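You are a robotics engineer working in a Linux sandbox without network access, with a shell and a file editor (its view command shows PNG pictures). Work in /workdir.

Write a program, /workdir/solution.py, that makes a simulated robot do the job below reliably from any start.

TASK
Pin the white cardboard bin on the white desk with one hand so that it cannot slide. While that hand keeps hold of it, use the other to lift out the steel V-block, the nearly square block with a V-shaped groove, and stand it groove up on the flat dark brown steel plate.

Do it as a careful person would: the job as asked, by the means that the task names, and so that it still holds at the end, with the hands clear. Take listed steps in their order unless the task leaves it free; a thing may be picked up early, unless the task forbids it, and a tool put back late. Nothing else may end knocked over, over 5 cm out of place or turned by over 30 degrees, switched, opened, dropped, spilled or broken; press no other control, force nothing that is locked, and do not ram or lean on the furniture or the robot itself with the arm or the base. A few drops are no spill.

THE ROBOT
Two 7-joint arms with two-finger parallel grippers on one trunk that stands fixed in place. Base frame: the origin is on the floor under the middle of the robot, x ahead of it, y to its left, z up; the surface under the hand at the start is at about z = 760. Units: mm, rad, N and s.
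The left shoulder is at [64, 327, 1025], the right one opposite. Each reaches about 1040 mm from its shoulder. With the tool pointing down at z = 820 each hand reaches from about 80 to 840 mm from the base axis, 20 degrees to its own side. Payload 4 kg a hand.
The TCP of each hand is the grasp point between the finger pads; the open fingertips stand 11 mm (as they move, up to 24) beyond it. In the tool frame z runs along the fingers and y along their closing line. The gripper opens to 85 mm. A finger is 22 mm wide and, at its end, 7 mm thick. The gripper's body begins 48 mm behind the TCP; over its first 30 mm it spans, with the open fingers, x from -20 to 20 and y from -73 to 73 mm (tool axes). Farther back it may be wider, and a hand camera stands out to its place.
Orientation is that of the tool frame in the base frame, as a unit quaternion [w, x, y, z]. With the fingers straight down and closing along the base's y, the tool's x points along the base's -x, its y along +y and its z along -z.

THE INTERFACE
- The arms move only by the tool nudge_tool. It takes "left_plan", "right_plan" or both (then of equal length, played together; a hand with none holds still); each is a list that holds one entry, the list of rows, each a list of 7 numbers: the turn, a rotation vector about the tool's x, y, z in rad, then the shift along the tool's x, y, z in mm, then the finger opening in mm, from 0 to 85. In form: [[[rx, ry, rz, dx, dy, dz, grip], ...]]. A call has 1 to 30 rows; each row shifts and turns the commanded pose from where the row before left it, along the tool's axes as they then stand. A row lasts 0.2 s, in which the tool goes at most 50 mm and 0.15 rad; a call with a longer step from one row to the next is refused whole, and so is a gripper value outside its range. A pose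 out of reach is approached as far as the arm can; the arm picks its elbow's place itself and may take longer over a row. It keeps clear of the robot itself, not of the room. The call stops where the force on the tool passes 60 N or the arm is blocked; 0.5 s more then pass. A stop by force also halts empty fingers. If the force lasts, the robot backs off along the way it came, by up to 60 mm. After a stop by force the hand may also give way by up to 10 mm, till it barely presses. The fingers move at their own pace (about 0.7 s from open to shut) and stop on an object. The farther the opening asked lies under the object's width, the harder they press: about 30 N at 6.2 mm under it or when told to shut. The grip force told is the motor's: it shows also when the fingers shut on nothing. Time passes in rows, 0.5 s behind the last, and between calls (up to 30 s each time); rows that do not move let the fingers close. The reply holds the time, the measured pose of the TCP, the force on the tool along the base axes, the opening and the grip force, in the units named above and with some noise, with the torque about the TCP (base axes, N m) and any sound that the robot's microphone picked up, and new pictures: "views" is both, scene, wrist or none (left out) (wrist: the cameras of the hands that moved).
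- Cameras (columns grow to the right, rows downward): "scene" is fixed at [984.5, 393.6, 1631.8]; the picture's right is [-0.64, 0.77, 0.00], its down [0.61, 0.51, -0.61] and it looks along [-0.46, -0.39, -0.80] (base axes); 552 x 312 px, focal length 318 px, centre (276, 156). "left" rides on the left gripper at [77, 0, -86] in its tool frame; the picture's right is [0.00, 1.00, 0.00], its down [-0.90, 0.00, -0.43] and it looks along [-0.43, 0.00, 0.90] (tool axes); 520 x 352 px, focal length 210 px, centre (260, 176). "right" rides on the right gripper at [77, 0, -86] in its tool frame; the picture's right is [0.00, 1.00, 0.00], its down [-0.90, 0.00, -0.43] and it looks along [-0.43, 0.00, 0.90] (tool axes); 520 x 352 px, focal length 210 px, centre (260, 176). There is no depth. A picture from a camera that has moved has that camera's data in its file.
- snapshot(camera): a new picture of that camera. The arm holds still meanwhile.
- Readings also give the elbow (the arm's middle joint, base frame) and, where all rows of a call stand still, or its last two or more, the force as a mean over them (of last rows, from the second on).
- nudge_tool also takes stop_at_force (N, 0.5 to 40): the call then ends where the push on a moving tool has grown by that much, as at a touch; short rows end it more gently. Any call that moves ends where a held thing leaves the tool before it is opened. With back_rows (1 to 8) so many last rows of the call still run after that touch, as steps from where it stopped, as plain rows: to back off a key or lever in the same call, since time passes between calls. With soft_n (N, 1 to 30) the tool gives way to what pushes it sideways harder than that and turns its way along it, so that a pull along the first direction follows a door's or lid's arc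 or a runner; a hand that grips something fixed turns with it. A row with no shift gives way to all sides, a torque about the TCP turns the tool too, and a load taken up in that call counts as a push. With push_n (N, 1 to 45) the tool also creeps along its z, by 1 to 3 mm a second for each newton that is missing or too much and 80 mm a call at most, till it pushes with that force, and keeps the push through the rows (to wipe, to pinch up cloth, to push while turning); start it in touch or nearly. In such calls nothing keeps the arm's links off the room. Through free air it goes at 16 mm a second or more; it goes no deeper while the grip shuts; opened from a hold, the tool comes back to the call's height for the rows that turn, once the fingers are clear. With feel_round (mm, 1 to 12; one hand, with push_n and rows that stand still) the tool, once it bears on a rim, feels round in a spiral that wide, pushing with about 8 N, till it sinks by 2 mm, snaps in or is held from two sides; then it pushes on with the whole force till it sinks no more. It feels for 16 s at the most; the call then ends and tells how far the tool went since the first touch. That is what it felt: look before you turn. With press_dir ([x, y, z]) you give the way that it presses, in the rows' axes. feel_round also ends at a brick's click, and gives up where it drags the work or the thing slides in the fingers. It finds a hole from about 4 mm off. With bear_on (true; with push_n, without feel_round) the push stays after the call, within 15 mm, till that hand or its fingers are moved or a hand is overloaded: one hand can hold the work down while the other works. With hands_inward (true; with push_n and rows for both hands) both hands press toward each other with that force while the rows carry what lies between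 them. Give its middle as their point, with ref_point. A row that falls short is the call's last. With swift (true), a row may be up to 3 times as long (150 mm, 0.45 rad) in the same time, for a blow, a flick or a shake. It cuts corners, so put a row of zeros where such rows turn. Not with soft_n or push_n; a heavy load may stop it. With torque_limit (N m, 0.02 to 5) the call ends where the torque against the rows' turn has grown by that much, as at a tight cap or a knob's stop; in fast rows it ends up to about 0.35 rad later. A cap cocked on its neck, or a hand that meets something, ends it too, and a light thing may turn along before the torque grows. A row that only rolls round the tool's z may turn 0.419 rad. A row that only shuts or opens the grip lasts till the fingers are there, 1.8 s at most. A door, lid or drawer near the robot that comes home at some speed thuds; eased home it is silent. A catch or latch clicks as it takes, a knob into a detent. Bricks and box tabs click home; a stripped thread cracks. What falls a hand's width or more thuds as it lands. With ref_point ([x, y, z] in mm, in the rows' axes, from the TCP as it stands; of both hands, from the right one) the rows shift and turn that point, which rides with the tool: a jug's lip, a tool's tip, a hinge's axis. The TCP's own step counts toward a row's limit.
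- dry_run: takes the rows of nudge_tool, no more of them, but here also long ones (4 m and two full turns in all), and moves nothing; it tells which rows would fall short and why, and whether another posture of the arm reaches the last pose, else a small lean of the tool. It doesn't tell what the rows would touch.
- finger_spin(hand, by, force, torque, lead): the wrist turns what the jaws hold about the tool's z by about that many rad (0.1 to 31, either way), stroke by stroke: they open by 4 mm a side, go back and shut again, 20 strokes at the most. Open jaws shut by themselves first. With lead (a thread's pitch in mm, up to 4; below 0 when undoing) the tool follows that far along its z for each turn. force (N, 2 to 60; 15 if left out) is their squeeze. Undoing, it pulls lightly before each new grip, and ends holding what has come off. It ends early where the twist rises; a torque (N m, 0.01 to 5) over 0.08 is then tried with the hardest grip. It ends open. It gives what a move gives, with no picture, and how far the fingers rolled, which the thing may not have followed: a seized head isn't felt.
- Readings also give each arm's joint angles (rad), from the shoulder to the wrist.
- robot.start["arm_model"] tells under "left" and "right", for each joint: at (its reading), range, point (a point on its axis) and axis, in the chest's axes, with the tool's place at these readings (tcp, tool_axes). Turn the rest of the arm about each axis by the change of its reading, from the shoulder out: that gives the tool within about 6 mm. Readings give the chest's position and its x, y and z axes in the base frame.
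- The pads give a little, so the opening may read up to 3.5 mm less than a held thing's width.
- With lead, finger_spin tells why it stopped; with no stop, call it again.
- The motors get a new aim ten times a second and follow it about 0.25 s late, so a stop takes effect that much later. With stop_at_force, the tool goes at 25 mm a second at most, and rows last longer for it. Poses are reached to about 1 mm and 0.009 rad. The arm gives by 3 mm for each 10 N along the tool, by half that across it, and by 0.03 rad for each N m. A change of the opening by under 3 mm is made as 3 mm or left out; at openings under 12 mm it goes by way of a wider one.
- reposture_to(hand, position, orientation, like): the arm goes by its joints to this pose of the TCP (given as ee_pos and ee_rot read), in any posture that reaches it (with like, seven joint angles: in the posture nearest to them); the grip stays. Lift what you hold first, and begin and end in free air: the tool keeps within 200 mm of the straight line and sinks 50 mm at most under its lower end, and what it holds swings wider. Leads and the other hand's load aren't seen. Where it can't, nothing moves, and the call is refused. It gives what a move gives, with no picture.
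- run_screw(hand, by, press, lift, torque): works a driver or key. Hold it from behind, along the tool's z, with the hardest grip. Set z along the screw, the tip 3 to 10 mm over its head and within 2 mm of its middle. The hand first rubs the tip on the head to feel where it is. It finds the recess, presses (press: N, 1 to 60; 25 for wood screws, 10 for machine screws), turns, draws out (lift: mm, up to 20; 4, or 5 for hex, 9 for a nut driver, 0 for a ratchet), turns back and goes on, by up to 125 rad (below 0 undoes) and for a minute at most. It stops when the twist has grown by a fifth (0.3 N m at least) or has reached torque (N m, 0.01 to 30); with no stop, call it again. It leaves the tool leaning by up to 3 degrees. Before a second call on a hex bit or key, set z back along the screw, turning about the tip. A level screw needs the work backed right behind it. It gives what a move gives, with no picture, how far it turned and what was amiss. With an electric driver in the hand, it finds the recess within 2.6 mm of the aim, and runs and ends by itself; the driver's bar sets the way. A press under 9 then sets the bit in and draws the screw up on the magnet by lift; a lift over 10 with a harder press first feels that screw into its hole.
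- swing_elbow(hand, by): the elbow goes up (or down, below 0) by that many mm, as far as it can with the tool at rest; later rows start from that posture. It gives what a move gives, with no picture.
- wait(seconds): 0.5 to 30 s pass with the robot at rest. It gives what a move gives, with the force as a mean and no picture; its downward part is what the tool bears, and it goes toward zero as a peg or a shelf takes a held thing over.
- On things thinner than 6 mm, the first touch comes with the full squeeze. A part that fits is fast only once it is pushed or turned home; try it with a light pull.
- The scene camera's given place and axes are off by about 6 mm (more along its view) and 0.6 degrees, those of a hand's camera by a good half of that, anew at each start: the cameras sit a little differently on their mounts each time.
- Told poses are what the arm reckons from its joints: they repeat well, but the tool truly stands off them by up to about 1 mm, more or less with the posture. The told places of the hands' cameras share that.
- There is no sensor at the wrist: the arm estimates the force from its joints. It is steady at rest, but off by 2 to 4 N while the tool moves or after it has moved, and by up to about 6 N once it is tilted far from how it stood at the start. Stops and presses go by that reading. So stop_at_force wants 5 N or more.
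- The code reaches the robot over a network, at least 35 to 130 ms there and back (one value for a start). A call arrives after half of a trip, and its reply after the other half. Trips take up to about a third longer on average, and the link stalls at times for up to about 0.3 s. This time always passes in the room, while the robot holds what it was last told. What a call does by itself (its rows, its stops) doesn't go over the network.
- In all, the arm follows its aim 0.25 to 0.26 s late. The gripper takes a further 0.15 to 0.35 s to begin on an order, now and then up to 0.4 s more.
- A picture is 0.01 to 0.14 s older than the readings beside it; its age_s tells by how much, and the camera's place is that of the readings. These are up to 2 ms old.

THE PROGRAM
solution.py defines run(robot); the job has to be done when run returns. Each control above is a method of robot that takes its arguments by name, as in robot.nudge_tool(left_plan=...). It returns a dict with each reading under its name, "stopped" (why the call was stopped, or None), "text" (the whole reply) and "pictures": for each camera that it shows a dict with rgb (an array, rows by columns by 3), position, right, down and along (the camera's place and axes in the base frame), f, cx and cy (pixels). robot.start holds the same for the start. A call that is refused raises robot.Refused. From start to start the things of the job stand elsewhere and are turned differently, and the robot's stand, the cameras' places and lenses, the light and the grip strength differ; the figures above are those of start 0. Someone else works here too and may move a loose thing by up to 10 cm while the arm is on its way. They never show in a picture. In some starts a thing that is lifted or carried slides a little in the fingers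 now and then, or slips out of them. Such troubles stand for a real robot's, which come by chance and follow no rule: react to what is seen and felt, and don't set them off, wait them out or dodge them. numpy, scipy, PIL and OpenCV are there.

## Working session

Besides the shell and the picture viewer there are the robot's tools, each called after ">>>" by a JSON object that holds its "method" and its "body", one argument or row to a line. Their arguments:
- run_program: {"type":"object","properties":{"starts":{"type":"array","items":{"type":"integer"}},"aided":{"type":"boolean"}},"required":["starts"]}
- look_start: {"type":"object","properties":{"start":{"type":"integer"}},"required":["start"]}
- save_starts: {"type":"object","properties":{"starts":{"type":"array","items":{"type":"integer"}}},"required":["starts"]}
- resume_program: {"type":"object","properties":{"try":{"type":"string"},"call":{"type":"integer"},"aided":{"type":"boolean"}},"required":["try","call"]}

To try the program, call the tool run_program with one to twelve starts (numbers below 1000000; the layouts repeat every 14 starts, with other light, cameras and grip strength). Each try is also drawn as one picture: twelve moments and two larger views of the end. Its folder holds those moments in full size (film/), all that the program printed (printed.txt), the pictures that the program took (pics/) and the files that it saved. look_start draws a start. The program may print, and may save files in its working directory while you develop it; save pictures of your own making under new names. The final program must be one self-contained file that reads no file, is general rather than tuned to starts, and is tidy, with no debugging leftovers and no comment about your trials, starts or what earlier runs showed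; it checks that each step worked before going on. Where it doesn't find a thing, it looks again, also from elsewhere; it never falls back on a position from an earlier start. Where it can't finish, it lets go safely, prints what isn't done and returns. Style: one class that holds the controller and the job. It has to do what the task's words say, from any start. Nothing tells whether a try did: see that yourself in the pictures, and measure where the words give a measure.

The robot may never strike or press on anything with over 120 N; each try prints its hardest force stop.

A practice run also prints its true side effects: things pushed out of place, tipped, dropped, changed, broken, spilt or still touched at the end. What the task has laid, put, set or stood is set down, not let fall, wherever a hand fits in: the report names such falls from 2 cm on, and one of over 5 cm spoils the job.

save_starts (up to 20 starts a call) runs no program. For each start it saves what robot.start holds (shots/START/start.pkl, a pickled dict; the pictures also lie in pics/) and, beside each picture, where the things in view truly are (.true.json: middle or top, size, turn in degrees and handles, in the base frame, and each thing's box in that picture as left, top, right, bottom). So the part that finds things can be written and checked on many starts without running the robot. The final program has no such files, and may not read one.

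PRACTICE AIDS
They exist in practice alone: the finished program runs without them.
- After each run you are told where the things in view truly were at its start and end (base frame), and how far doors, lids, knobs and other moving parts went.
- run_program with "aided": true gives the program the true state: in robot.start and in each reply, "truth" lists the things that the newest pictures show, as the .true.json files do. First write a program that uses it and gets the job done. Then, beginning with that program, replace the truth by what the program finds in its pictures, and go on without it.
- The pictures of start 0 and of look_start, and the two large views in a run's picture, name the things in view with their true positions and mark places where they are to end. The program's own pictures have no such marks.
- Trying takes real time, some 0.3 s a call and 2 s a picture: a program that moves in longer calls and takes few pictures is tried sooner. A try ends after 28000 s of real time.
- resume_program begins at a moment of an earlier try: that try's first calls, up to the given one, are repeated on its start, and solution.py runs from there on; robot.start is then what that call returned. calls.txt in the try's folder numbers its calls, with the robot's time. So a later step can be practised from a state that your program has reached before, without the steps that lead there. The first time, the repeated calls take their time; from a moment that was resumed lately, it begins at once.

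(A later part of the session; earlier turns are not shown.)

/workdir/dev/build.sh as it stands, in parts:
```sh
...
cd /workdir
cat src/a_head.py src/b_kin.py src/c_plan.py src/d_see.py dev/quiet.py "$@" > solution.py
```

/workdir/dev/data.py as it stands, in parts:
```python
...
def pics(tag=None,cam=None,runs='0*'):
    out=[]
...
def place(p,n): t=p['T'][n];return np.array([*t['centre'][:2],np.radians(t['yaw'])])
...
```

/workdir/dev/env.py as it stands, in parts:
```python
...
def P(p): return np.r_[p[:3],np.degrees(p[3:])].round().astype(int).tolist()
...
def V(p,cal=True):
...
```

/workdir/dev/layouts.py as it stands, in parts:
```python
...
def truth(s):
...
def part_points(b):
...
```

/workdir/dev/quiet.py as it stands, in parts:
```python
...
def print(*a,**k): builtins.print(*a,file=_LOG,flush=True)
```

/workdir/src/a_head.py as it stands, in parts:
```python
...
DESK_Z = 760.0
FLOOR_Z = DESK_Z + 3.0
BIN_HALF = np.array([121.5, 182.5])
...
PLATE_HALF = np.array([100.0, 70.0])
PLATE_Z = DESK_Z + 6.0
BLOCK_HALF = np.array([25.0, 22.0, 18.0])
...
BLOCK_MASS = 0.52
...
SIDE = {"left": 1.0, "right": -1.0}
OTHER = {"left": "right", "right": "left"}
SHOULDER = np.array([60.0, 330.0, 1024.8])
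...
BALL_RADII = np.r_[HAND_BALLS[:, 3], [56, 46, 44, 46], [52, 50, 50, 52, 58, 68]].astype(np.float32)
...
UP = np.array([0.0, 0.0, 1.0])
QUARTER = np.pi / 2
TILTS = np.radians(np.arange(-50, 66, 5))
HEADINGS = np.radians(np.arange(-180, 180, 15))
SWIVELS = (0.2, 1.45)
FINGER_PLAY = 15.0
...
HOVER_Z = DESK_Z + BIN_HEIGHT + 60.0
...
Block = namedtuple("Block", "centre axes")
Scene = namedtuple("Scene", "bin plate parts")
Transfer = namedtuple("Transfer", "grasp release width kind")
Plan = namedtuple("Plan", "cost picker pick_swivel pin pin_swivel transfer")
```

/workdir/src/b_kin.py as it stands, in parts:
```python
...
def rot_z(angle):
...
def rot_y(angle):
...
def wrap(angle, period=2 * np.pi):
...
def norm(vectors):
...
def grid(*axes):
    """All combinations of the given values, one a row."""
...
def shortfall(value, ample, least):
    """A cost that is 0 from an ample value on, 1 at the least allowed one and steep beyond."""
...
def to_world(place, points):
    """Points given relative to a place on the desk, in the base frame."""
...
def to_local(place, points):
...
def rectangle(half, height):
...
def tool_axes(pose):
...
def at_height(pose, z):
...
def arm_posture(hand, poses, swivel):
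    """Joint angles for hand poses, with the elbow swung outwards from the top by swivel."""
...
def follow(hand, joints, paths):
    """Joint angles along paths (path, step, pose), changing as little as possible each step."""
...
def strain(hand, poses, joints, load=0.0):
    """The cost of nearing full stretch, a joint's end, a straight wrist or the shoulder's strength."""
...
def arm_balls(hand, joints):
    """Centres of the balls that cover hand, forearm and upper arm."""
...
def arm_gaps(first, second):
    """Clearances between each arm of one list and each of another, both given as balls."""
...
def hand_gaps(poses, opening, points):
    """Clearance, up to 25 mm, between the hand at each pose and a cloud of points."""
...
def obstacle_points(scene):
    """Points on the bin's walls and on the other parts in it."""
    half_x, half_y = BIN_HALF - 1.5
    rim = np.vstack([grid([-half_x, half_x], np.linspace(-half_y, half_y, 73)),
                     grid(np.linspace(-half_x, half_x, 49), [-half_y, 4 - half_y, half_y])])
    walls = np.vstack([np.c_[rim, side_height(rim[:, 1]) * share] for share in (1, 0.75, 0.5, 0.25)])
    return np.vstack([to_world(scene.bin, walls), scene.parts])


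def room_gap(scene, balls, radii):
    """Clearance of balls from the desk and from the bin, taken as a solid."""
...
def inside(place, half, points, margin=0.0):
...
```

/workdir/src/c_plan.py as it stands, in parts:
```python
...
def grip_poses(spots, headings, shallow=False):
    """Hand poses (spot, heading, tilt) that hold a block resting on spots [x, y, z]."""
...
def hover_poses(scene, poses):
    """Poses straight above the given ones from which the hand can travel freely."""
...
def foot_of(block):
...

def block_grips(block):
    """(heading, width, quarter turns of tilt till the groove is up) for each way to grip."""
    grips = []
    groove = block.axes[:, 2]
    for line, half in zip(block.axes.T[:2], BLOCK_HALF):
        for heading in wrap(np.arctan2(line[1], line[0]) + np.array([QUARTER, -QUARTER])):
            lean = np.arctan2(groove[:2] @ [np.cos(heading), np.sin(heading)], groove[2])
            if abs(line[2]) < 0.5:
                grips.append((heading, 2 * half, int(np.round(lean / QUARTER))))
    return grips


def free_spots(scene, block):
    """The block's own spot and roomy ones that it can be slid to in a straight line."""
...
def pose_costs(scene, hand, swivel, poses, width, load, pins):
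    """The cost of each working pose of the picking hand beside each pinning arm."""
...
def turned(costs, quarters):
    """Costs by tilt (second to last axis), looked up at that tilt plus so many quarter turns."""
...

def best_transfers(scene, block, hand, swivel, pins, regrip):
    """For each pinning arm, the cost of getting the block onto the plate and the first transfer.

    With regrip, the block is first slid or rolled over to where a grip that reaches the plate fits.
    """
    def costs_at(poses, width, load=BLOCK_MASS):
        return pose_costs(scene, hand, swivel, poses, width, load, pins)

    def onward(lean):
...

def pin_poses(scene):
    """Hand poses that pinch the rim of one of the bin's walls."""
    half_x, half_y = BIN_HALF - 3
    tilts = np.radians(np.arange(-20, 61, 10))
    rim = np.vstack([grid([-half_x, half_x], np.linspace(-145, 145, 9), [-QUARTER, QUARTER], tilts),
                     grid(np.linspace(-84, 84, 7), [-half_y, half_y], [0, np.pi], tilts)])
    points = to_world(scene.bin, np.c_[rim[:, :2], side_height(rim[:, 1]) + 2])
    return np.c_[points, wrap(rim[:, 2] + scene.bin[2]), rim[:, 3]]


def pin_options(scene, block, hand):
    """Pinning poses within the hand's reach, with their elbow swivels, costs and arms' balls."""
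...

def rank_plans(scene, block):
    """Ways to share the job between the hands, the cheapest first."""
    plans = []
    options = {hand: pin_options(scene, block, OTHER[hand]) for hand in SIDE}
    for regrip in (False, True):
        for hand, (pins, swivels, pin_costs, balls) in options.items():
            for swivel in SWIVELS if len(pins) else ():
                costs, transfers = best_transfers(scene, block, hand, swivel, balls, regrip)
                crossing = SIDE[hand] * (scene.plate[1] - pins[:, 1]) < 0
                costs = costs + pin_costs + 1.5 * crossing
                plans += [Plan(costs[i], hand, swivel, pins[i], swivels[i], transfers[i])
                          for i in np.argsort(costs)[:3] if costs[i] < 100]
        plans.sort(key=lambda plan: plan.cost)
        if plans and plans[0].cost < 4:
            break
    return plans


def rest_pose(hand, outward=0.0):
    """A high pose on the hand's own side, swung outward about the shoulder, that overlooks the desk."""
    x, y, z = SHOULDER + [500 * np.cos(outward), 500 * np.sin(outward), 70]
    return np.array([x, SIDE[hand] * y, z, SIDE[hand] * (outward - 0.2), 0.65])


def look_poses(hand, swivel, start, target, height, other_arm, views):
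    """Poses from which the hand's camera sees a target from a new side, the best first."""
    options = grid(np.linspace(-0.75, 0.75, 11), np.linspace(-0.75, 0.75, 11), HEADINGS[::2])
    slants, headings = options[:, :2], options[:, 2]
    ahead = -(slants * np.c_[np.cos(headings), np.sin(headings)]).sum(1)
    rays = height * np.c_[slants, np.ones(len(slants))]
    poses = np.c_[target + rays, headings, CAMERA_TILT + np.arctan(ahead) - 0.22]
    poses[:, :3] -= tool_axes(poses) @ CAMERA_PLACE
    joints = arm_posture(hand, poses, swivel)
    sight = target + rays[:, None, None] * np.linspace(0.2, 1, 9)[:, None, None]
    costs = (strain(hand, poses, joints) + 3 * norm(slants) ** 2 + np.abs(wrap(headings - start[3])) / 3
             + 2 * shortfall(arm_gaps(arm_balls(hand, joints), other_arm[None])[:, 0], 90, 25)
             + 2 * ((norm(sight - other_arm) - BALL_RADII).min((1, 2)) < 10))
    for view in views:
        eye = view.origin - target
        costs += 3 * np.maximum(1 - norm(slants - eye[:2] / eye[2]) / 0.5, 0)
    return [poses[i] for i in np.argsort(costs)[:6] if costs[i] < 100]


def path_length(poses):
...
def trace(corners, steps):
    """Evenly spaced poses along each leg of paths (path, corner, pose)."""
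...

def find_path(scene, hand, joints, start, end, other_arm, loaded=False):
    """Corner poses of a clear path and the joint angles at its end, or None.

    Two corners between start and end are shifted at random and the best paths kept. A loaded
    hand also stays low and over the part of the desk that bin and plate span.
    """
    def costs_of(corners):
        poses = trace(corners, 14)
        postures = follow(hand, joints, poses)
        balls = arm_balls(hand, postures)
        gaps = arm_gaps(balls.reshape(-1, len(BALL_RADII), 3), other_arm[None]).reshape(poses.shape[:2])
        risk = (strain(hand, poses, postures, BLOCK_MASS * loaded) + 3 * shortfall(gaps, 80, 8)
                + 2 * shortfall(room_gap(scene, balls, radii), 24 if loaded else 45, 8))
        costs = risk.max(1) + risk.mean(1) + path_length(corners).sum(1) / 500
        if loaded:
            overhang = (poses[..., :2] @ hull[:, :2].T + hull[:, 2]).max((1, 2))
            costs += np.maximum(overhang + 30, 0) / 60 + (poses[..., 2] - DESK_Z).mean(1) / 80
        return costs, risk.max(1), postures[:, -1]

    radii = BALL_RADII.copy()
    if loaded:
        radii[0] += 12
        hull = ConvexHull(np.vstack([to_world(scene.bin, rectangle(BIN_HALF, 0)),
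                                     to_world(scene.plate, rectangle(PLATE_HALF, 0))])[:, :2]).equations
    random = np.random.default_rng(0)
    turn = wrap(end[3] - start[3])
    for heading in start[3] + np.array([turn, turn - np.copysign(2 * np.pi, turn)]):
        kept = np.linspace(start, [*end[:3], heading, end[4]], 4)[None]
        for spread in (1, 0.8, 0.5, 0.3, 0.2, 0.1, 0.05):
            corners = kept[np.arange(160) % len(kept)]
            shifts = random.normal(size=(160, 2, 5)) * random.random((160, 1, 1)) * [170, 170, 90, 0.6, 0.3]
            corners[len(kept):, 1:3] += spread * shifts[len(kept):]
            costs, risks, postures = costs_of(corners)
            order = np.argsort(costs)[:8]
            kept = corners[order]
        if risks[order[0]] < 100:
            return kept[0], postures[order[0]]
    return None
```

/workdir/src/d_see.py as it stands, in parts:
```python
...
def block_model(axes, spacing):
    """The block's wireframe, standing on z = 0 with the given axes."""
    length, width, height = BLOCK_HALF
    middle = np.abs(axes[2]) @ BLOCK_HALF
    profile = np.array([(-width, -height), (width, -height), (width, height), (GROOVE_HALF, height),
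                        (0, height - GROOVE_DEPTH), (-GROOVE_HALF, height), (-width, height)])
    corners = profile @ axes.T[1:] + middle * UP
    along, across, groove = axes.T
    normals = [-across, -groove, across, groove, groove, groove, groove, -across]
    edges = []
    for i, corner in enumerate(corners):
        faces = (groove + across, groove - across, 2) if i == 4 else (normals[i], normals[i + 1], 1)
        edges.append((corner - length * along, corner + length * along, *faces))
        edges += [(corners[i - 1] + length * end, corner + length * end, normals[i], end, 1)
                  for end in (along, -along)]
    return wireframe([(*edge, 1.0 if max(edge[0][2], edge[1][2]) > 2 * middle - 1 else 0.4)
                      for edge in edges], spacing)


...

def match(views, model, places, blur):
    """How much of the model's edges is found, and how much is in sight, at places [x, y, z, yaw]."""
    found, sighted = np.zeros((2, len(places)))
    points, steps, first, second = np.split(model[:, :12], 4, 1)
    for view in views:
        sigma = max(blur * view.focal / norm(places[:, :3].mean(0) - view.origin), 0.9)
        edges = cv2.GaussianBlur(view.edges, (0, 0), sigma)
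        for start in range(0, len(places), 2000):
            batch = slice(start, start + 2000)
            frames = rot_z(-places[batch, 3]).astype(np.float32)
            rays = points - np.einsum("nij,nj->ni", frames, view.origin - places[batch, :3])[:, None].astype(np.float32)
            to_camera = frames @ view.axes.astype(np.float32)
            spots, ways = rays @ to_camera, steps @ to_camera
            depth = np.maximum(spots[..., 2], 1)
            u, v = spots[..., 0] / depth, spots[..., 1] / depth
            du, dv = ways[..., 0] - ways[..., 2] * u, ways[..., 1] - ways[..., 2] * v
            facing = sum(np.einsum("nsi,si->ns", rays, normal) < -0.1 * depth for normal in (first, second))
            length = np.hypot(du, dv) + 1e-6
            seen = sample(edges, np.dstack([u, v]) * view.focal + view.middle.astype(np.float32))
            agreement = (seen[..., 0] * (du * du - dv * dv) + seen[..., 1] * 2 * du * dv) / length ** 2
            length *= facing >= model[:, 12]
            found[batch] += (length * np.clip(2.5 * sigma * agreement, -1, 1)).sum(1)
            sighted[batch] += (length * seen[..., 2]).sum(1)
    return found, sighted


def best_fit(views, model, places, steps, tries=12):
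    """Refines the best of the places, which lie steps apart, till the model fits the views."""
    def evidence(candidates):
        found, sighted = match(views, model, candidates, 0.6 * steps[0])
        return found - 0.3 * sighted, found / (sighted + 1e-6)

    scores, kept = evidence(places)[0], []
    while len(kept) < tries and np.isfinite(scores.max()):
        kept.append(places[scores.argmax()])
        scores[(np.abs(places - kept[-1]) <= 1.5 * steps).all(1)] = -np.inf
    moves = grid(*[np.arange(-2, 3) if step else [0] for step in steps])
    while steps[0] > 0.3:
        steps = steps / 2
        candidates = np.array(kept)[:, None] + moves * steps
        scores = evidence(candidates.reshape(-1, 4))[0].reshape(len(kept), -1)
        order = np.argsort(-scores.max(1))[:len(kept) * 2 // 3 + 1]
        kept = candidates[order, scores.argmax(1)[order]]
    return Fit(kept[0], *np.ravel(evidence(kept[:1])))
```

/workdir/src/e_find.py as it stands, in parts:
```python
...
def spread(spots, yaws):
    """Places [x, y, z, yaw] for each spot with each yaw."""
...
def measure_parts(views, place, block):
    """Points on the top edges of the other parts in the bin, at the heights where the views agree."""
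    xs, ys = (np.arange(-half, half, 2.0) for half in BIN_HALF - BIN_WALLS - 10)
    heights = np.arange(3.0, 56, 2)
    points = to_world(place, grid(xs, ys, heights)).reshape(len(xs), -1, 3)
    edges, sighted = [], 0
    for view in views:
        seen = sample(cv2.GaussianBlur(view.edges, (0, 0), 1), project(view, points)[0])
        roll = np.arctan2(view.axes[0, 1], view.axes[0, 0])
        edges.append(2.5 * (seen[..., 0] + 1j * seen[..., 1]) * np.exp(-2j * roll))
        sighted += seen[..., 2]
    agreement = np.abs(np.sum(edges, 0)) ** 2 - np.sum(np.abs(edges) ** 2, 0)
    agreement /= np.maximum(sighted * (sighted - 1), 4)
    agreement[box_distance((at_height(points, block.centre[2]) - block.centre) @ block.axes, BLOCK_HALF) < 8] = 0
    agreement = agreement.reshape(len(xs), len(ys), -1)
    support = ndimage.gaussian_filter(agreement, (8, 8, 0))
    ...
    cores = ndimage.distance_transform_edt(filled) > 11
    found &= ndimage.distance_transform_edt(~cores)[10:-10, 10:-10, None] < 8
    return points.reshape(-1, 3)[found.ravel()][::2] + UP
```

View /workdir/v/a.png

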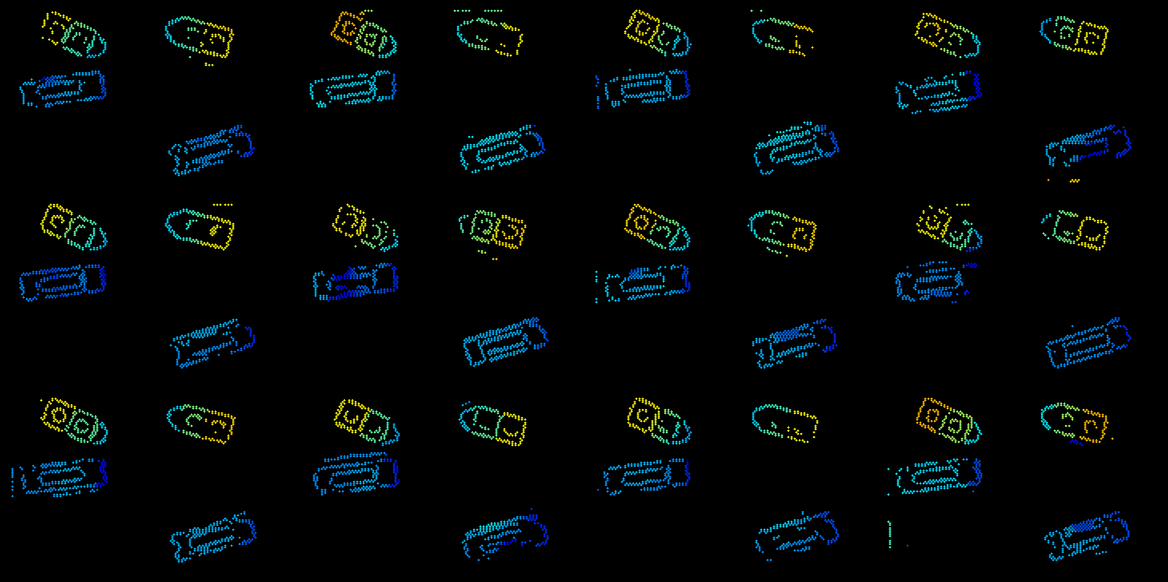

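```bash
cd /workdir && python - <<'E'
def sub(f,a,b,n=1):
    s=open(f).read();assert a in s,(f,a);open(f,'w').write(s.replace(a,b,n))
sub('src/d_see.py','''    """The block's wireframe, standing on z = 0 with the given axes."""
    length, width, height = BLOCK_HALF
    middle = np.abs(axes[2]) @ BLOCK_HALF
''','''    """The wireframe of a block with the given axes; its top edges count most."""
    length, width, height = BLOCK_HALF
    top = np.abs(axes[2]) @ BLOCK_HALF
''')
sub('src/d_see.py','corners = profile @ axes.T[1:] + middle * UP','corners = profile @ axes.T[1:]')
sub('src/d_see.py','> 2 * middle - 1 else','> top - 1 else')
sub('src/d_see.py','frames = rot_z(-places[batch, 3]).astype(np.float32)','frames = frames_of(places[batch]).transpose(0, 2, 1).astype(np.float32)')
sub('src/d_see.py','def match(','''def frames_of(places):
    """The rotations of places [x, y, z, yaw] or [x, y, z, yaw, pitch, roll]."""
    return Rotation.from_euler("ZYX"[:places.shape[1] - 3], places[:, 3:]).as_matrix()


def match(''')
sub('src/d_see.py','''    moves = grid(*[np.arange(-2, 3) if step else [0] for step in steps])
    while steps[0] > 0.3:
        steps = steps / 2
''','''    moves = grid(*[[-1, 0, 1] if step else [0] for step in steps])
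    while steps[0] > 0.3:
        steps = 0.7 * steps
''')
sub('src/d_see.py','[:len(kept) * 2 // 3 + 1]','[:len(kept) * 3 // 4 + 1]')
E
cat > /tmp/r3.py <<'E'
exec(open('/workdir/dev/env.py').read())
FACES=[np.eye(3),Rotation.from_rotvec([QUARTER,0,0]).as_matrix(),rot_y(QUARTER),rot_y(np.pi)]
for run in sorted({p['run'] for p in pics(runs='013*')}):
    L=pics('bin block','hand',run);vs=[V(p) for p in L];c=place(L[0],'lot bin');b=place(L[0],'vee block');t=time.time()
    spots=to_world(c,grid(np.arange(-95,96,5),np.arange(-155,156,5),[3]));out=[]
    near=norm(spots[:,:2]-b[:2])<30
    for sp in spots[near],spots[~near]:
      for i,A in enumerate(FACES):
        yaws=np.radians(np.arange(0,360 if i in(1,2) else 180,10))
        f=best_fit(vs,block_model(A,9),spread(sp+UP*(abs(A[2])@BLOCK_HALF),yaws),np.array([5,5,0,.175]));out.append('%4.0f/%.2f'%(f.evidence,f.share))
        if len(out)==1: 
            g=best_fit(vs,block_model(A,4),np.r_[f.place,0,0][None],np.array([2,2,3,.05,.1,.1]));e=lambda f:np.r_[f.place[:3]-[*b[:2],781],np.degrees(wrap(f.place[3]-b[2],np.pi)),np.degrees(f.place[4:])];E=e(f),e(g),round(g.evidence)
    print(run[9:],*out[:4],'|',*out[4:],round(time.time()-t,1),*E)
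E
python /tmp/r3.py
```

```text
Traceback (most recent call last):
  File "/tmp/r3.py", line 12, in <module>
    g=best_fit(vs,block_model(A,4),np.r_[f.place,0,0][None],np.array([2,2,3,.05,.1,.1]));e=lambda f:np.r_[f.place[:3]-[*b[:2],781],np.degrees(wrap(f.place[3]-b[2],np.pi)),np.degrees(f.place[4:])];E=e(f),e(g),round(g.evidence)
  File "d_see", line 158, in best_fit
ValueError: cannot reshape array of size 4374 into shape (4)
```

```bash
cd /workdir && sed -i 's/candidates.reshape(-1, 4))/candidates.reshape(-1, len(steps)))/' src/d_see.py && python /tmp/r3.py
```

```text
0  327/0.51  -26/0.28 -136/0.17   44/0.34 | -110/0.21  -35/0.26  -68/0.22  -19/0.28 5.4 [ 0.4  2.2  0.  -0.2] [ 0.5  2.2 -0.2 -0.5  0.4  0. ] 284
1  383/0.55   46/0.35  -34/0.27  103/0.40 | -106/0.23  -74/0.22 -130/0.18  -51/0.25 5.0 [ 0.4 -2.7  0.  -0.2] [ 0.6 -1.6  2.9 -0.   1.6 -1.7] 433
10  466/0.61   18/0.32  -55/0.24  172/0.48 |  -38/0.27  -52/0.25 -137/0.13  -57/0.24 5.1 [0.8 0.6 0.  0.4] [ 0.9  0.6  0.4 -0.3  1.  -1.1] 425
11  327/0.53   19/0.32  -77/0.22   70/0.37 | -130/0.21   37/0.34  -78/0.21  -46/0.26 5.3 [-1.   1.3  0.   0.2] [-1.3  1.5 -1.3  0.7  0.9  1. ] 308
2  239/0.46   29/0.33  -42/0.26   84/0.38 | -132/0.20  -42/0.25 -102/0.21  -23/0.27 5.5 [-0.9  0.1  0.  -0.5] [ 0.1  0.3 -2.3 -0.5  1.2 -0.4] 247
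3  432/0.61   68/0.37  -35/0.26  113/0.42 |  -52/0.26    7/0.31  -91/0.21  -57/0.24 5.4 [ 0.6  0.6  0.  -0. ] [ 0.4  0.6 -0.6 -0.4  0.3  0. ] 394
4  370/0.54  -58/0.24 -131/0.17  102/0.40 | -120/0.22  -48/0.25  -94/0.20   -8/0.29 5.3 [0.6 1.7 0.  0.6] [0.3 1.7 0.  0.6 1.  0.7] 306
5  329/0.53  -15/0.28 -119/0.18   75/0.38 |  -78/0.02  -50/0.22  -42/0.04  -49/0.23 5.5 [ 0.2 -0.8  0.   0.2] [ 0.2 -1.4 -2.1 -0.3  1.4 -0.7] 315
6  393/0.56   22/0.32 -112/0.19   83/0.38 | -103/0.23  -13/0.29  -57/0.24  -52/0.24 5.3 [-1.6 -0.4  0.  -0.4] [-0.8 -0.4 -1.8 -1.1  1.3 -1.5] 368
7  368/0.53   43/0.34  -99/0.21   59/0.35 | -124/0.22  -36/0.26 -118/0.20   -0/0.30 5.7 [ 1.5 -0.1  0.   0.2] [ 1.9 -0.7 -1.9 -0.2  1.5 -0.6] 364
8  254/0.47  -23/0.28  -99/0.20   65/0.37 | -128/0.21  -33/0.26 -127/0.16  -29/0.26 5.9 [-0.1  0.7  0.  -0.5] [ 0.2  0.6 -0.2 -0.8  2.5 -1.6] 237
9  379/0.55  -33/0.27 -136/0.17   52/0.35 | -105/0.23   -0/0.30  -62/0.24  -44/0.25 5.9 [ 2.   0.3  0.  -0.5] [ 1.7 -0.1  0.8 -0.5  1.1 -1.3] 334
```

```bash
cd /workdir && python - <<'E'
def sub(f,a,b,n=1):
    s=open(f).read();assert a in s,(f,a);open(f,'w').write(s.replace(a,b,n))
def between(f,a,b,new):
    s=open(f).read();i=s.index(a);j=s.index(b,i) if b else len(s);open(f,'w').write(s[:i]+new+s[j:])
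between('src/a_head.py','Transfer = ',None,'''Thing = namedtuple("Thing", "name model half tone period least_share")
Transfer = namedtuple("Transfer", "cost kind swivel grasp release width")
Plan = namedtuple("Plan", "cost picker pin pin_swivel")


''')
f='src/c_plan.py'
sub(f,'grips.append((heading, 2 * half, int(np.round(lean / QUARTER))))','grips.append((heading, 2 * half + 36 * abs(line[2]), lean / QUARTER))')
sub(f,'def block_grips(','''def support_height(scene, spots):
    places = [inside(scene.bin, BIN_HALF, spots), inside(scene.plate, PLATE_HALF, spots)]
    return np.select(places, [FLOOR_Z, PLATE_Z], DESK_Z)


def lies_flat(scene, block):
    return np.abs(block.axes[2]).max() > 0.993 and foot_of(block)[2] < support_height(scene, block.centre) + 6


def carried(block, grasp, release):
    """The block after the hand that holds it has gone from one pose to another."""
    turn = tool_axes(release) @ tool_axes(grasp).T
    return Block(release[:3] + turn @ (block.centre - grasp[:3]), turn @ block.axes)


def block_grips(''')
between(f,'def best_transfers(','def pin_poses(','''def best_transfers(scene, block, hand, swivel, pins, regrip, failed=()):
    """For each pinning arm, the first transfer of the cheapest way onto the plate, or None.

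    With regrip, the block is first slid, or lifted and rolled over, to where a grip that
    reaches the plate fits. Transfers like those that have failed cost more.
    """
    def costs_at(poses, width, load=BLOCK_MASS):
        return pose_costs(scene, hand, swivel, poses, width, load, pins)

    def onward(lean):
        """The cost that remains once a hand has left the block, by spot and the hand's heading."""
        sides = range(0, 4, 2 if lean else 1)
        return np.min([np.roll((spot_costs + turned(to_plate, -lean if side == 2 else lean)).min(2),
                               -side * len(HEADINGS) // 4, 1) for side in sides], 0)[:, :, None]

    def setback(grasps):
        apart = [grasps - transfer.grasp for transfer in failed if transfer.swivel == swivel]
        return sum(20.0 * ((norm(gap[..., :3]) < 20) & (norm(wrap(gap[..., 3:])) < 0.2))[..., None] for gap in apart)

    def consider(kind, grasps, grasp_costs, ends, end_costs, width, quarters):
        totals = (grasp_costs + setback(grasps) + turned(end_costs, quarters)).reshape(-1, len(pins))
        for pin in np.flatnonzero(totals.min(0) < best):
            spot, way, tilt = np.unravel_index(totals[:, pin].argmin(), ends.shape[:3])
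            end_tilt = np.abs(TILTS - TILTS[tilt] - wrap(quarters * QUARTER)).argmin()
            best[pin] = totals[:, pin].min()
            transfers[pin] = Transfer(best[pin], kind, swivel, grasps[tilt], ends[spot, way, end_tilt], width)

    best, transfers = np.full(len(pins), 100.0), [None] * len(pins)
    offsets = np.vstack([[0, 0], grid([-50, 50], [-22, 22])])
    on_plate = grip_poses(to_world(scene.plate, np.c_[offsets, np.full(5, PLATE_Z - DESK_Z)]), HEADINGS)
    plate_costs = costs_at(on_plate, 50) + (norm(offsets) / 50)[:, None, None, None]
    if regrip:
        to_plate, spots = plate_costs.min((0, 1)), free_spots(scene, block)
        on_spots, slid = grip_poses(spots, HEADINGS), grip_poses(spots, HEADINGS, True)
        spot_costs, slid_costs = costs_at(on_spots, 50) + setback(on_spots), costs_at(slid, 50, 0.0)
    for heading, width, lean in block_grips(block):
        grasps = grip_poses([foot_of(block)], [heading])[0, 0]
        grasp_costs = costs_at(grasps, width)
        if not regrip:
            consider("place", grasps, grasp_costs, on_plate, plate_costs, width, lean)
            continue
        for left in range(-1, 3) if round(lean) else [0]:
            consider("roll", grasps, grasp_costs + 4, on_spots, spot_costs + onward(left), width, lean - left)
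        for skew in (0.0, -0.2, 0.2) if lies_flat(scene, block) else ():
            grasps = grip_poses([foot_of(block)], [heading + skew], True)[0, 0]
            turns = wrap(HEADINGS - heading - skew)
            passed = (turns * turns[:, None] >= 0) & (np.abs(turns) <= np.abs(turns[:, None]))
            passed[:, np.abs(turns).argmin()] = True
            way_costs = np.stack([slid_costs[:, way].max(1) for way in passed], 1)
            effort = norm(spots - spots[0])[:, None] / 200 + np.abs(turns) / 4 + 4 * abs(skew) + 2
            span = width + 28 * abs(skew)
            consider("slide", grasps, costs_at(grasps, span, 0.0), slid,
                     way_costs + effort[..., None, None] + onward(round(lean)), span, 0)
    return transfers


def next_transfer(scene, block, hand, pin_arm, failed=(), swivel=None):
    """The cheapest transfer whose paths are clear, or None. The given swivel is preferred."""
    failed, rest = list(failed), rest_pose(hand, pin_arm)
    for _ in range(4):
        options = []
        for regrip in (False, True):
            if min((option.cost for option in options), default=np.inf) > 4:
                for each in SWIVELS:
                    options += filter(None, best_transfers(scene, block, hand, each, pin_arm[None], regrip, failed))
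        if not options:
            break
        transfer = min(options, key=lambda option: option.cost + (option.swivel != swivel))
        stops = [rest, hover_poses(scene, transfer.grasp), hover_poses(scene, transfer.release)]
        joints = arm_posture(hand, np.array(stops), transfer.swivel)
        if all(find_path(scene, hand, joints[i], stops[i], stops[i + 1], pin_arm, i == 1) is not None
               for i in range(1 if transfer.kind == "slide" else 2)):
            return transfer
        failed.append(transfer)
    return None


''')
between(f,'def rank_plans(','def look_poses(','''def rank_plans(scene, block):
    """Ways to share the job between the hands, the cheapest first."""
    plans = []
    options = {hand: pin_options(scene, block, OTHER[hand]) for hand in SIDE}
    for regrip in (False, True):
        for hand, (pins, swivels, pin_costs, balls) in options.items():
            for swivel in SWIVELS if len(pins) else ():
                transfers = best_transfers(scene, block, hand, swivel, balls, regrip)
                crossing = SIDE[hand] * (scene.plate[1] - pins[:, 1]) < 0
                costs = [each.cost if each else np.inf for each in transfers] + pin_costs + 1.5 * crossing
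                plans += [Plan(costs[i], hand, pins[i], swivels[i]) for i in np.argsort(costs)[:3] if costs[i] < 100]
        plans.sort(key=lambda plan: plan.cost)
        if plans and plans[0].cost < 4:
            break
    return plans


def pinning_arm(plan):
    hand = OTHER[plan.picker]
    return arm_balls(hand, arm_posture(hand, plan.pin, plan.pin_swivel))


def is_workable(scene, block, plan):
    """Whether there are clear paths to the pinning pose and for each transfer up to the plate."""
    picker, pinner, pin_arm = plan.picker, OTHER[plan.picker], pinning_arm(plan)
    waiting = arm_balls(picker, arm_posture(picker, rest_pose(picker, pin_arm), SWIVELS[1]))
    joints = arm_posture(pinner, rest_pose(pinner), plan.pin_swivel)
    if find_path(scene, pinner, joints, rest_pose(pinner), at_height(plan.pin, HOVER_Z), waiting) is None:
        return False
    for _ in range(4):
        transfer = next_transfer(scene, block, picker, pin_arm)
        if transfer is None or transfer.kind == "place":
            return transfer is not None
        block = carried(block, transfer.grasp, transfer.release)
    return False


def rest_pose(hand, other_arm=None):
    """A high pose that overlooks the desk, swung outwards as far as the other arm needs."""
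    outward = np.array([0.0, 0.3, 0.6])
    spots = SHOULDER + rot_z(outward) @ [500, 0, 70]
    poses = np.c_[spots, outward - 0.2, np.full(3, 0.65)] * [1, SIDE[hand], 1, SIDE[hand], 1]
    if other_arm is None:
        return poses[0]
    gaps = arm_gaps(arm_balls(hand, arm_posture(hand, poses, SWIVELS[0])), other_arm[None] + 60 * UP)
    return poses[np.minimum(gaps, 70).argmax()]


''')
between(f,'def find_path(',None,'''def find_path(scene, hand, joints, start, end, other_arm, loaded=False):
    """The corner poses of a clear path, or None.

    Two corners between start and end are shifted at random and the best paths kept. A loaded
    hand also stays low and over the part of the desk that bin and plate span.
    """
    def costs_of(corners):
        poses = trace(corners, 14)
        postures = follow(hand, joints, poses)
        balls = arm_balls(hand, postures)
        gaps = arm_gaps(balls.reshape(-1, len(BALL_RADII), 3), other_arm[None]).reshape(poses.shape[:2])
        risk = (strain(hand, poses, postures, BLOCK_MASS * loaded) + 3 * shortfall(gaps, 80, 8)
                + 2 * shortfall(room_gap(scene, balls, radii), 24 if loaded else 45, 8))
        costs = risk.max(1) + risk.mean(1) + path_length(corners).sum(1) / 500
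        if loaded:
            overhang = (poses[..., :2] @ hull[:, :2].T + hull[:, 2]).max((1, 2))
            costs += np.maximum(overhang + 30, 0) / 60 + (poses[..., 2] - DESK_Z).mean(1) / 80
        return costs, risk.max(1)

    radii = BALL_RADII.copy()
    if loaded:
        radii[0] += 12
        hull = ConvexHull(np.vstack([to_world(scene.bin, rectangle(BIN_HALF, 0)),
                                     to_world(scene.plate, rectangle(PLATE_HALF, 0))])[:, :2]).equations
    random = np.random.default_rng(0)
    turn = wrap(end[3] - start[3])
    bearable = max(100, 1.02 * costs_of(np.array([[start, start]]))[1][0])
    for heading in start[3] + np.array([turn, turn - np.copysign(2 * np.pi, turn), turn]):
        kept = np.linspace(start, [*end[:3], heading, end[4]], 4)[None]
        for scale in (1, 0.8, 0.5, 0.3, 0.2, 0.1, 0.05):
            corners = kept[np.arange(160) % len(kept)]
            shifts = random.normal(size=(160, 2, 5)) * random.random((160, 1, 1)) * [170, 170, 90, 0.6, 0.3]
            corners[len(kept):, 1:3] += scale * shifts[len(kept):]
            costs, risks = costs_of(corners)
            order = np.argsort(costs)[:8]
            kept = corners[order]
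        if risks[order[0]] < bearable:
            return kept[0]
    return None


''')
E
cat > dev/tplan.py <<'E'
exec(open('/workdir/dev/env.py').read())
from layouts import truth,part_points
def simulate(sc,bl,p):
    ob=pinning_arm(p);sw=None
    for _ in range(5):
        tr=next_transfer(sc,bl,p.picker,ob,swivel=sw)
        if tr is None: print('   none');return
        sw=tr.swivel;print('  ',tr.kind,round(tr.cost,1),sw,P(tr.grasp),P(tr.release),round(tr.width),hand_gaps(tr.grasp[None],tr.width+FINGER_PLAY,obstacle_points(sc)))
        if tr.kind=='place': break
        bl=carried(bl,tr.grasp,tr.release)
    a,e=hover_poses(sc,tr.grasp),hover_poses(sc,tr.release);q=arm_posture(p.picker,a,sw);r=find_path(sc,p.picker,q,a,e,ob,True)
    X=trace(r[None],30);Q=follow(p.picker,q,X)[0];B=arm_balls(p.picker,Q)
    print('   path',[P(c) for c in r[1:3]],'armgap',arm_gaps(B,ob[None]).min().round(),'room',room_gap(sc,B,BALL_RADII).min().round(),'strain',strain(p.picker,X[0],Q,.52).max().round(1))
if __name__=='__main__':
  for s in map(int,sys.argv[1:]):
    b,v,pl=truth(s);sc=Scene(b,pl,to_local(b,part_points(b)));bl=Block(np.array([v[0],v[1],781.]),rot_z(v[2]))
    t=time.time();plans=rank_plans(sc,bl);t1=time.time()-t
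    for i,p in enumerate(plans):
        if is_workable(sc,bl,p):
            print('== layout',s,'plan',i,'of',len(plans),'%.0f %.0fs'%(t1,time.time()-t),round(float(p.cost),1),p.picker,'pin',P(p.pin),p.pin_swivel,'rest y',rest_pose(p.picker,pinning_arm(p))[1].round());simulate(sc,bl,p);break
    else: print('== layout',s,'NO PLAN',len(plans))
E
python - <<'E'
def sub(f,a,b,n=1):
    s=open(f).read();assert a in s,(f,a);open(f,'w').write(s.replace(a,b,n))
sub('/workdir/src/b_kin.py','np.vstack([to_world(scene.bin, walls), scene.parts])','to_world(scene.bin, np.vstack([walls, scene.parts]))')
sub('/workdir/src/e_find.py','return points.reshape(-1, 3)[found.ravel()][::2] + UP','return grid(xs, ys, heights + 1)[found.ravel()][::3]')
E
(python dev/tplan.py 0 1 2 3 4 5 6 > /tmp/o1 &  python dev/tplan.py 7 8 9 10 11 12 13 > /tmp/o2; wait); cat /tmp/o1 /tmp/o2
```

```text
== layout 0 plan 0 of 6 21 24s 1.9 left pin [600, 48, 852, -85, -20] 1.45 rest y 330.0
   place 0.3 1.45 [826, 204, 792, 29, 30] [412, -197, 795, -75, 30] 44 [13.3]
   path [[553, 217, 918, -18, 26], [338, -92, 823, -51, 39]] armgap 63.0 room 34.0 strain 0.1
== layout 1 plan 0 of 12 16 19s 0.1 right pin [599, 166, 852, 77, 0] 1.45 rest y -330.0
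   place 0.1 0.2 [735, -5, 791, 10, 15] [723, -257, 794, -90, 15] 50 [25.]
   path [[709, -141, 912, -16, 13], [695, -244, 823, -75, 14]] armgap 100.0 room 30.0 strain 0.0
== layout 2 plan 0 of 2 13 21s 14.9 left pin [576, 358, 852, 51, 60] 1.45 rest y 478.0
   slide 11.6 0.2 [831, 292, 796, -4, 25] [832, 290, 796, 45, 25] 50 [13.3]
   place 8.2 0.2 [830, 289, 791, 34, 40] [784, -155, 794, -30, 40] 44 [14.9]
   path [[774, 102, 912, 12, 33], [763, -20, 836, -25, 31]] armgap 30.0 room 29.0 strain 0.6
== layout 3 plan 0 of 6 21 43s 11.5 left pin [838, 65, 852, 38, 40] 0.2 rest y 330.0
   slide 9.3 1.45 [713, 272, 794, 62, 5] [728, 245, 794, 15, 5] 50 [21.5]
   slide 9.0 1.45 [726, 244, 795, 15, 15] [805, 243, 795, -30, 15] 50 [8.9]
   place 5.1 1.45 [800, 246, 788, -30, 60] [717, -303, 791, -30, 60] 50 [8.]
   path [[633, 115, 958, -52, 68], [650, -34, 825, -10, 56]] armgap 63.0 room 35.0 strain 0.4
== layout 4 plan 0 of 6 3 5s 3.1 left pin [607, 190, 852, 15, 50] 0.2 rest y 478.0
   place 1.2 0.2 [725, 399, 792, 38, 25] [604, -67, 795, -105, 25] 44 [11.5]
   path [[811, 186, 913, -5, 28], [740, 17, 882, -61, 21]] armgap 67.0 room 34.0 strain 0.0
== layout 5 plan 0 of 12 11 15s 6.5 left pin [591, 84, 825, 21, 60] 0.2 rest y 330.0
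   place 4.4 0.2 [648, 177, 792, -135, 30] [741, -165, 795, -45, 30] 44 [12.8]
   path [[701, 94, 908, -106, 24], [756, -19, 822, -70, 28]] armgap 66.0 room 32.0 strain 0.7
== layout 6 plan 0 of 9 4 7s 8.4 right pin [670, 199, 852, 11, 30] 1.45 rest y -330.0
   slide 8.3 1.45 [881, 171, 794, 35, 50] [835, 137, 794, 45, 50] 44 [11.8]
   place 2.1 1.45 [835, 137, 790, 45, 50] [782, -161, 793, -30, 50] 44 [10.2]
   path [[795, -47, 913, 22, 48], [829, -146, 829, -10, 56]] armgap 72.0 room 26.0 strain 0.3
== layout 7 plan 0 of 13 12 18s 8.4 right pin [969, 236, 852, -46, 60] 0.2 rest y -330.0
   slide 4.6 1.45 [865, -11, 795, -12, 45] [866, -13, 795, 15, 45] 56 [17.4]
   place 1.0 1.45 [865, -12, 791, 4, 45] [785, -283, 794, -45, 45] 50 [11.8]
   path [[804, -145, 915, -2, 42], [780, -271, 827, -43, 44]] armgap 177.0 room 34.0 strain 0.1
== layout 8 plan 0 of 15 33 38s 6.1 left pin [652, 147, 842, 80, 30] 0.2 rest y 330.0
   place 4.4 1.45 [830, 169, 790, -76, 50] [678, -127, 793, 15, 50] 44 [8.]
   path [[649, 348, 978, -31, 17], [459, -17, 987, -16, 50]] armgap 27.0 room 36.0 strain 0.5
== layout 9 plan 0 of 6 11 17s 14.0 left pin [818, 36, 852, 9, 30] 1.45 rest y 330.0
   slide 12.1 1.45 [954, 231, 794, 22, 50] [906, 201, 794, 0, 50] 50 [7.6]
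   place 3.8 1.45 [906, 200, 790, 11, 50] [683, -89, 793, -15, 50] 44 [11.1]
   path [[725, 235, 915, -35, 64], [614, -25, 857, -26, 66]] armgap 49.0 room 31.0 strain 0.3
== layout 10 plan 0 of 12 4 8s 0.5 right pin [648, 302, 852, 80, 0] 0.2 rest y -330.0
   place 0.5 1.45 [783, 101, 791, 13, 40] [851, -159, 794, -15, 40] 50 [19.5]
   path [[802, -79, 921, 0, 35], [841, -141, 826, -4, 33]] armgap 104.0 room 34.0 strain 0.0
== layout 11 plan 0 of 9 13 16s 0.5 right pin [436, 64, 852, 152, -20] 1.45 rest y -330.0
   place 0.5 1.45 [575, 260, 792, 86, 30] [762, -224, 795, -45, 30] 44 [12.2]
   path [[665, 14, 918, 33, 27], [727, -174, 824, -25, 26]] armgap 77.0 room 34.0 strain 0.0
== layout 12 plan 0 of 12 9 12s 2.5 right pin [727, 323, 852, 3, 0] 0.2 rest y -330.0
   place 2.5 0.2 [602, 142, 791, -64, -15] [753, -209, 794, -135, -15] 50 [8.3]
   path [[591, -53, 909, -101, -17], [682, -116, 823, -117, -18]] armgap 105.0 room 34.0 strain 0.4
== layout 13 plan 0 of 9 5 8s 2.1 left pin [766, -44, 808, -161, -20] 1.45 rest y 330.0
   place 0.4 1.45 [856, 115, 792, -47, 35] [368, -201, 795, -120, 35] 44 [13.8]
   path [[634, 103, 914, -84, 36], [421, -58, 822, -109, 45]] armgap 77.0 room 34.0 strain 0.0
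```

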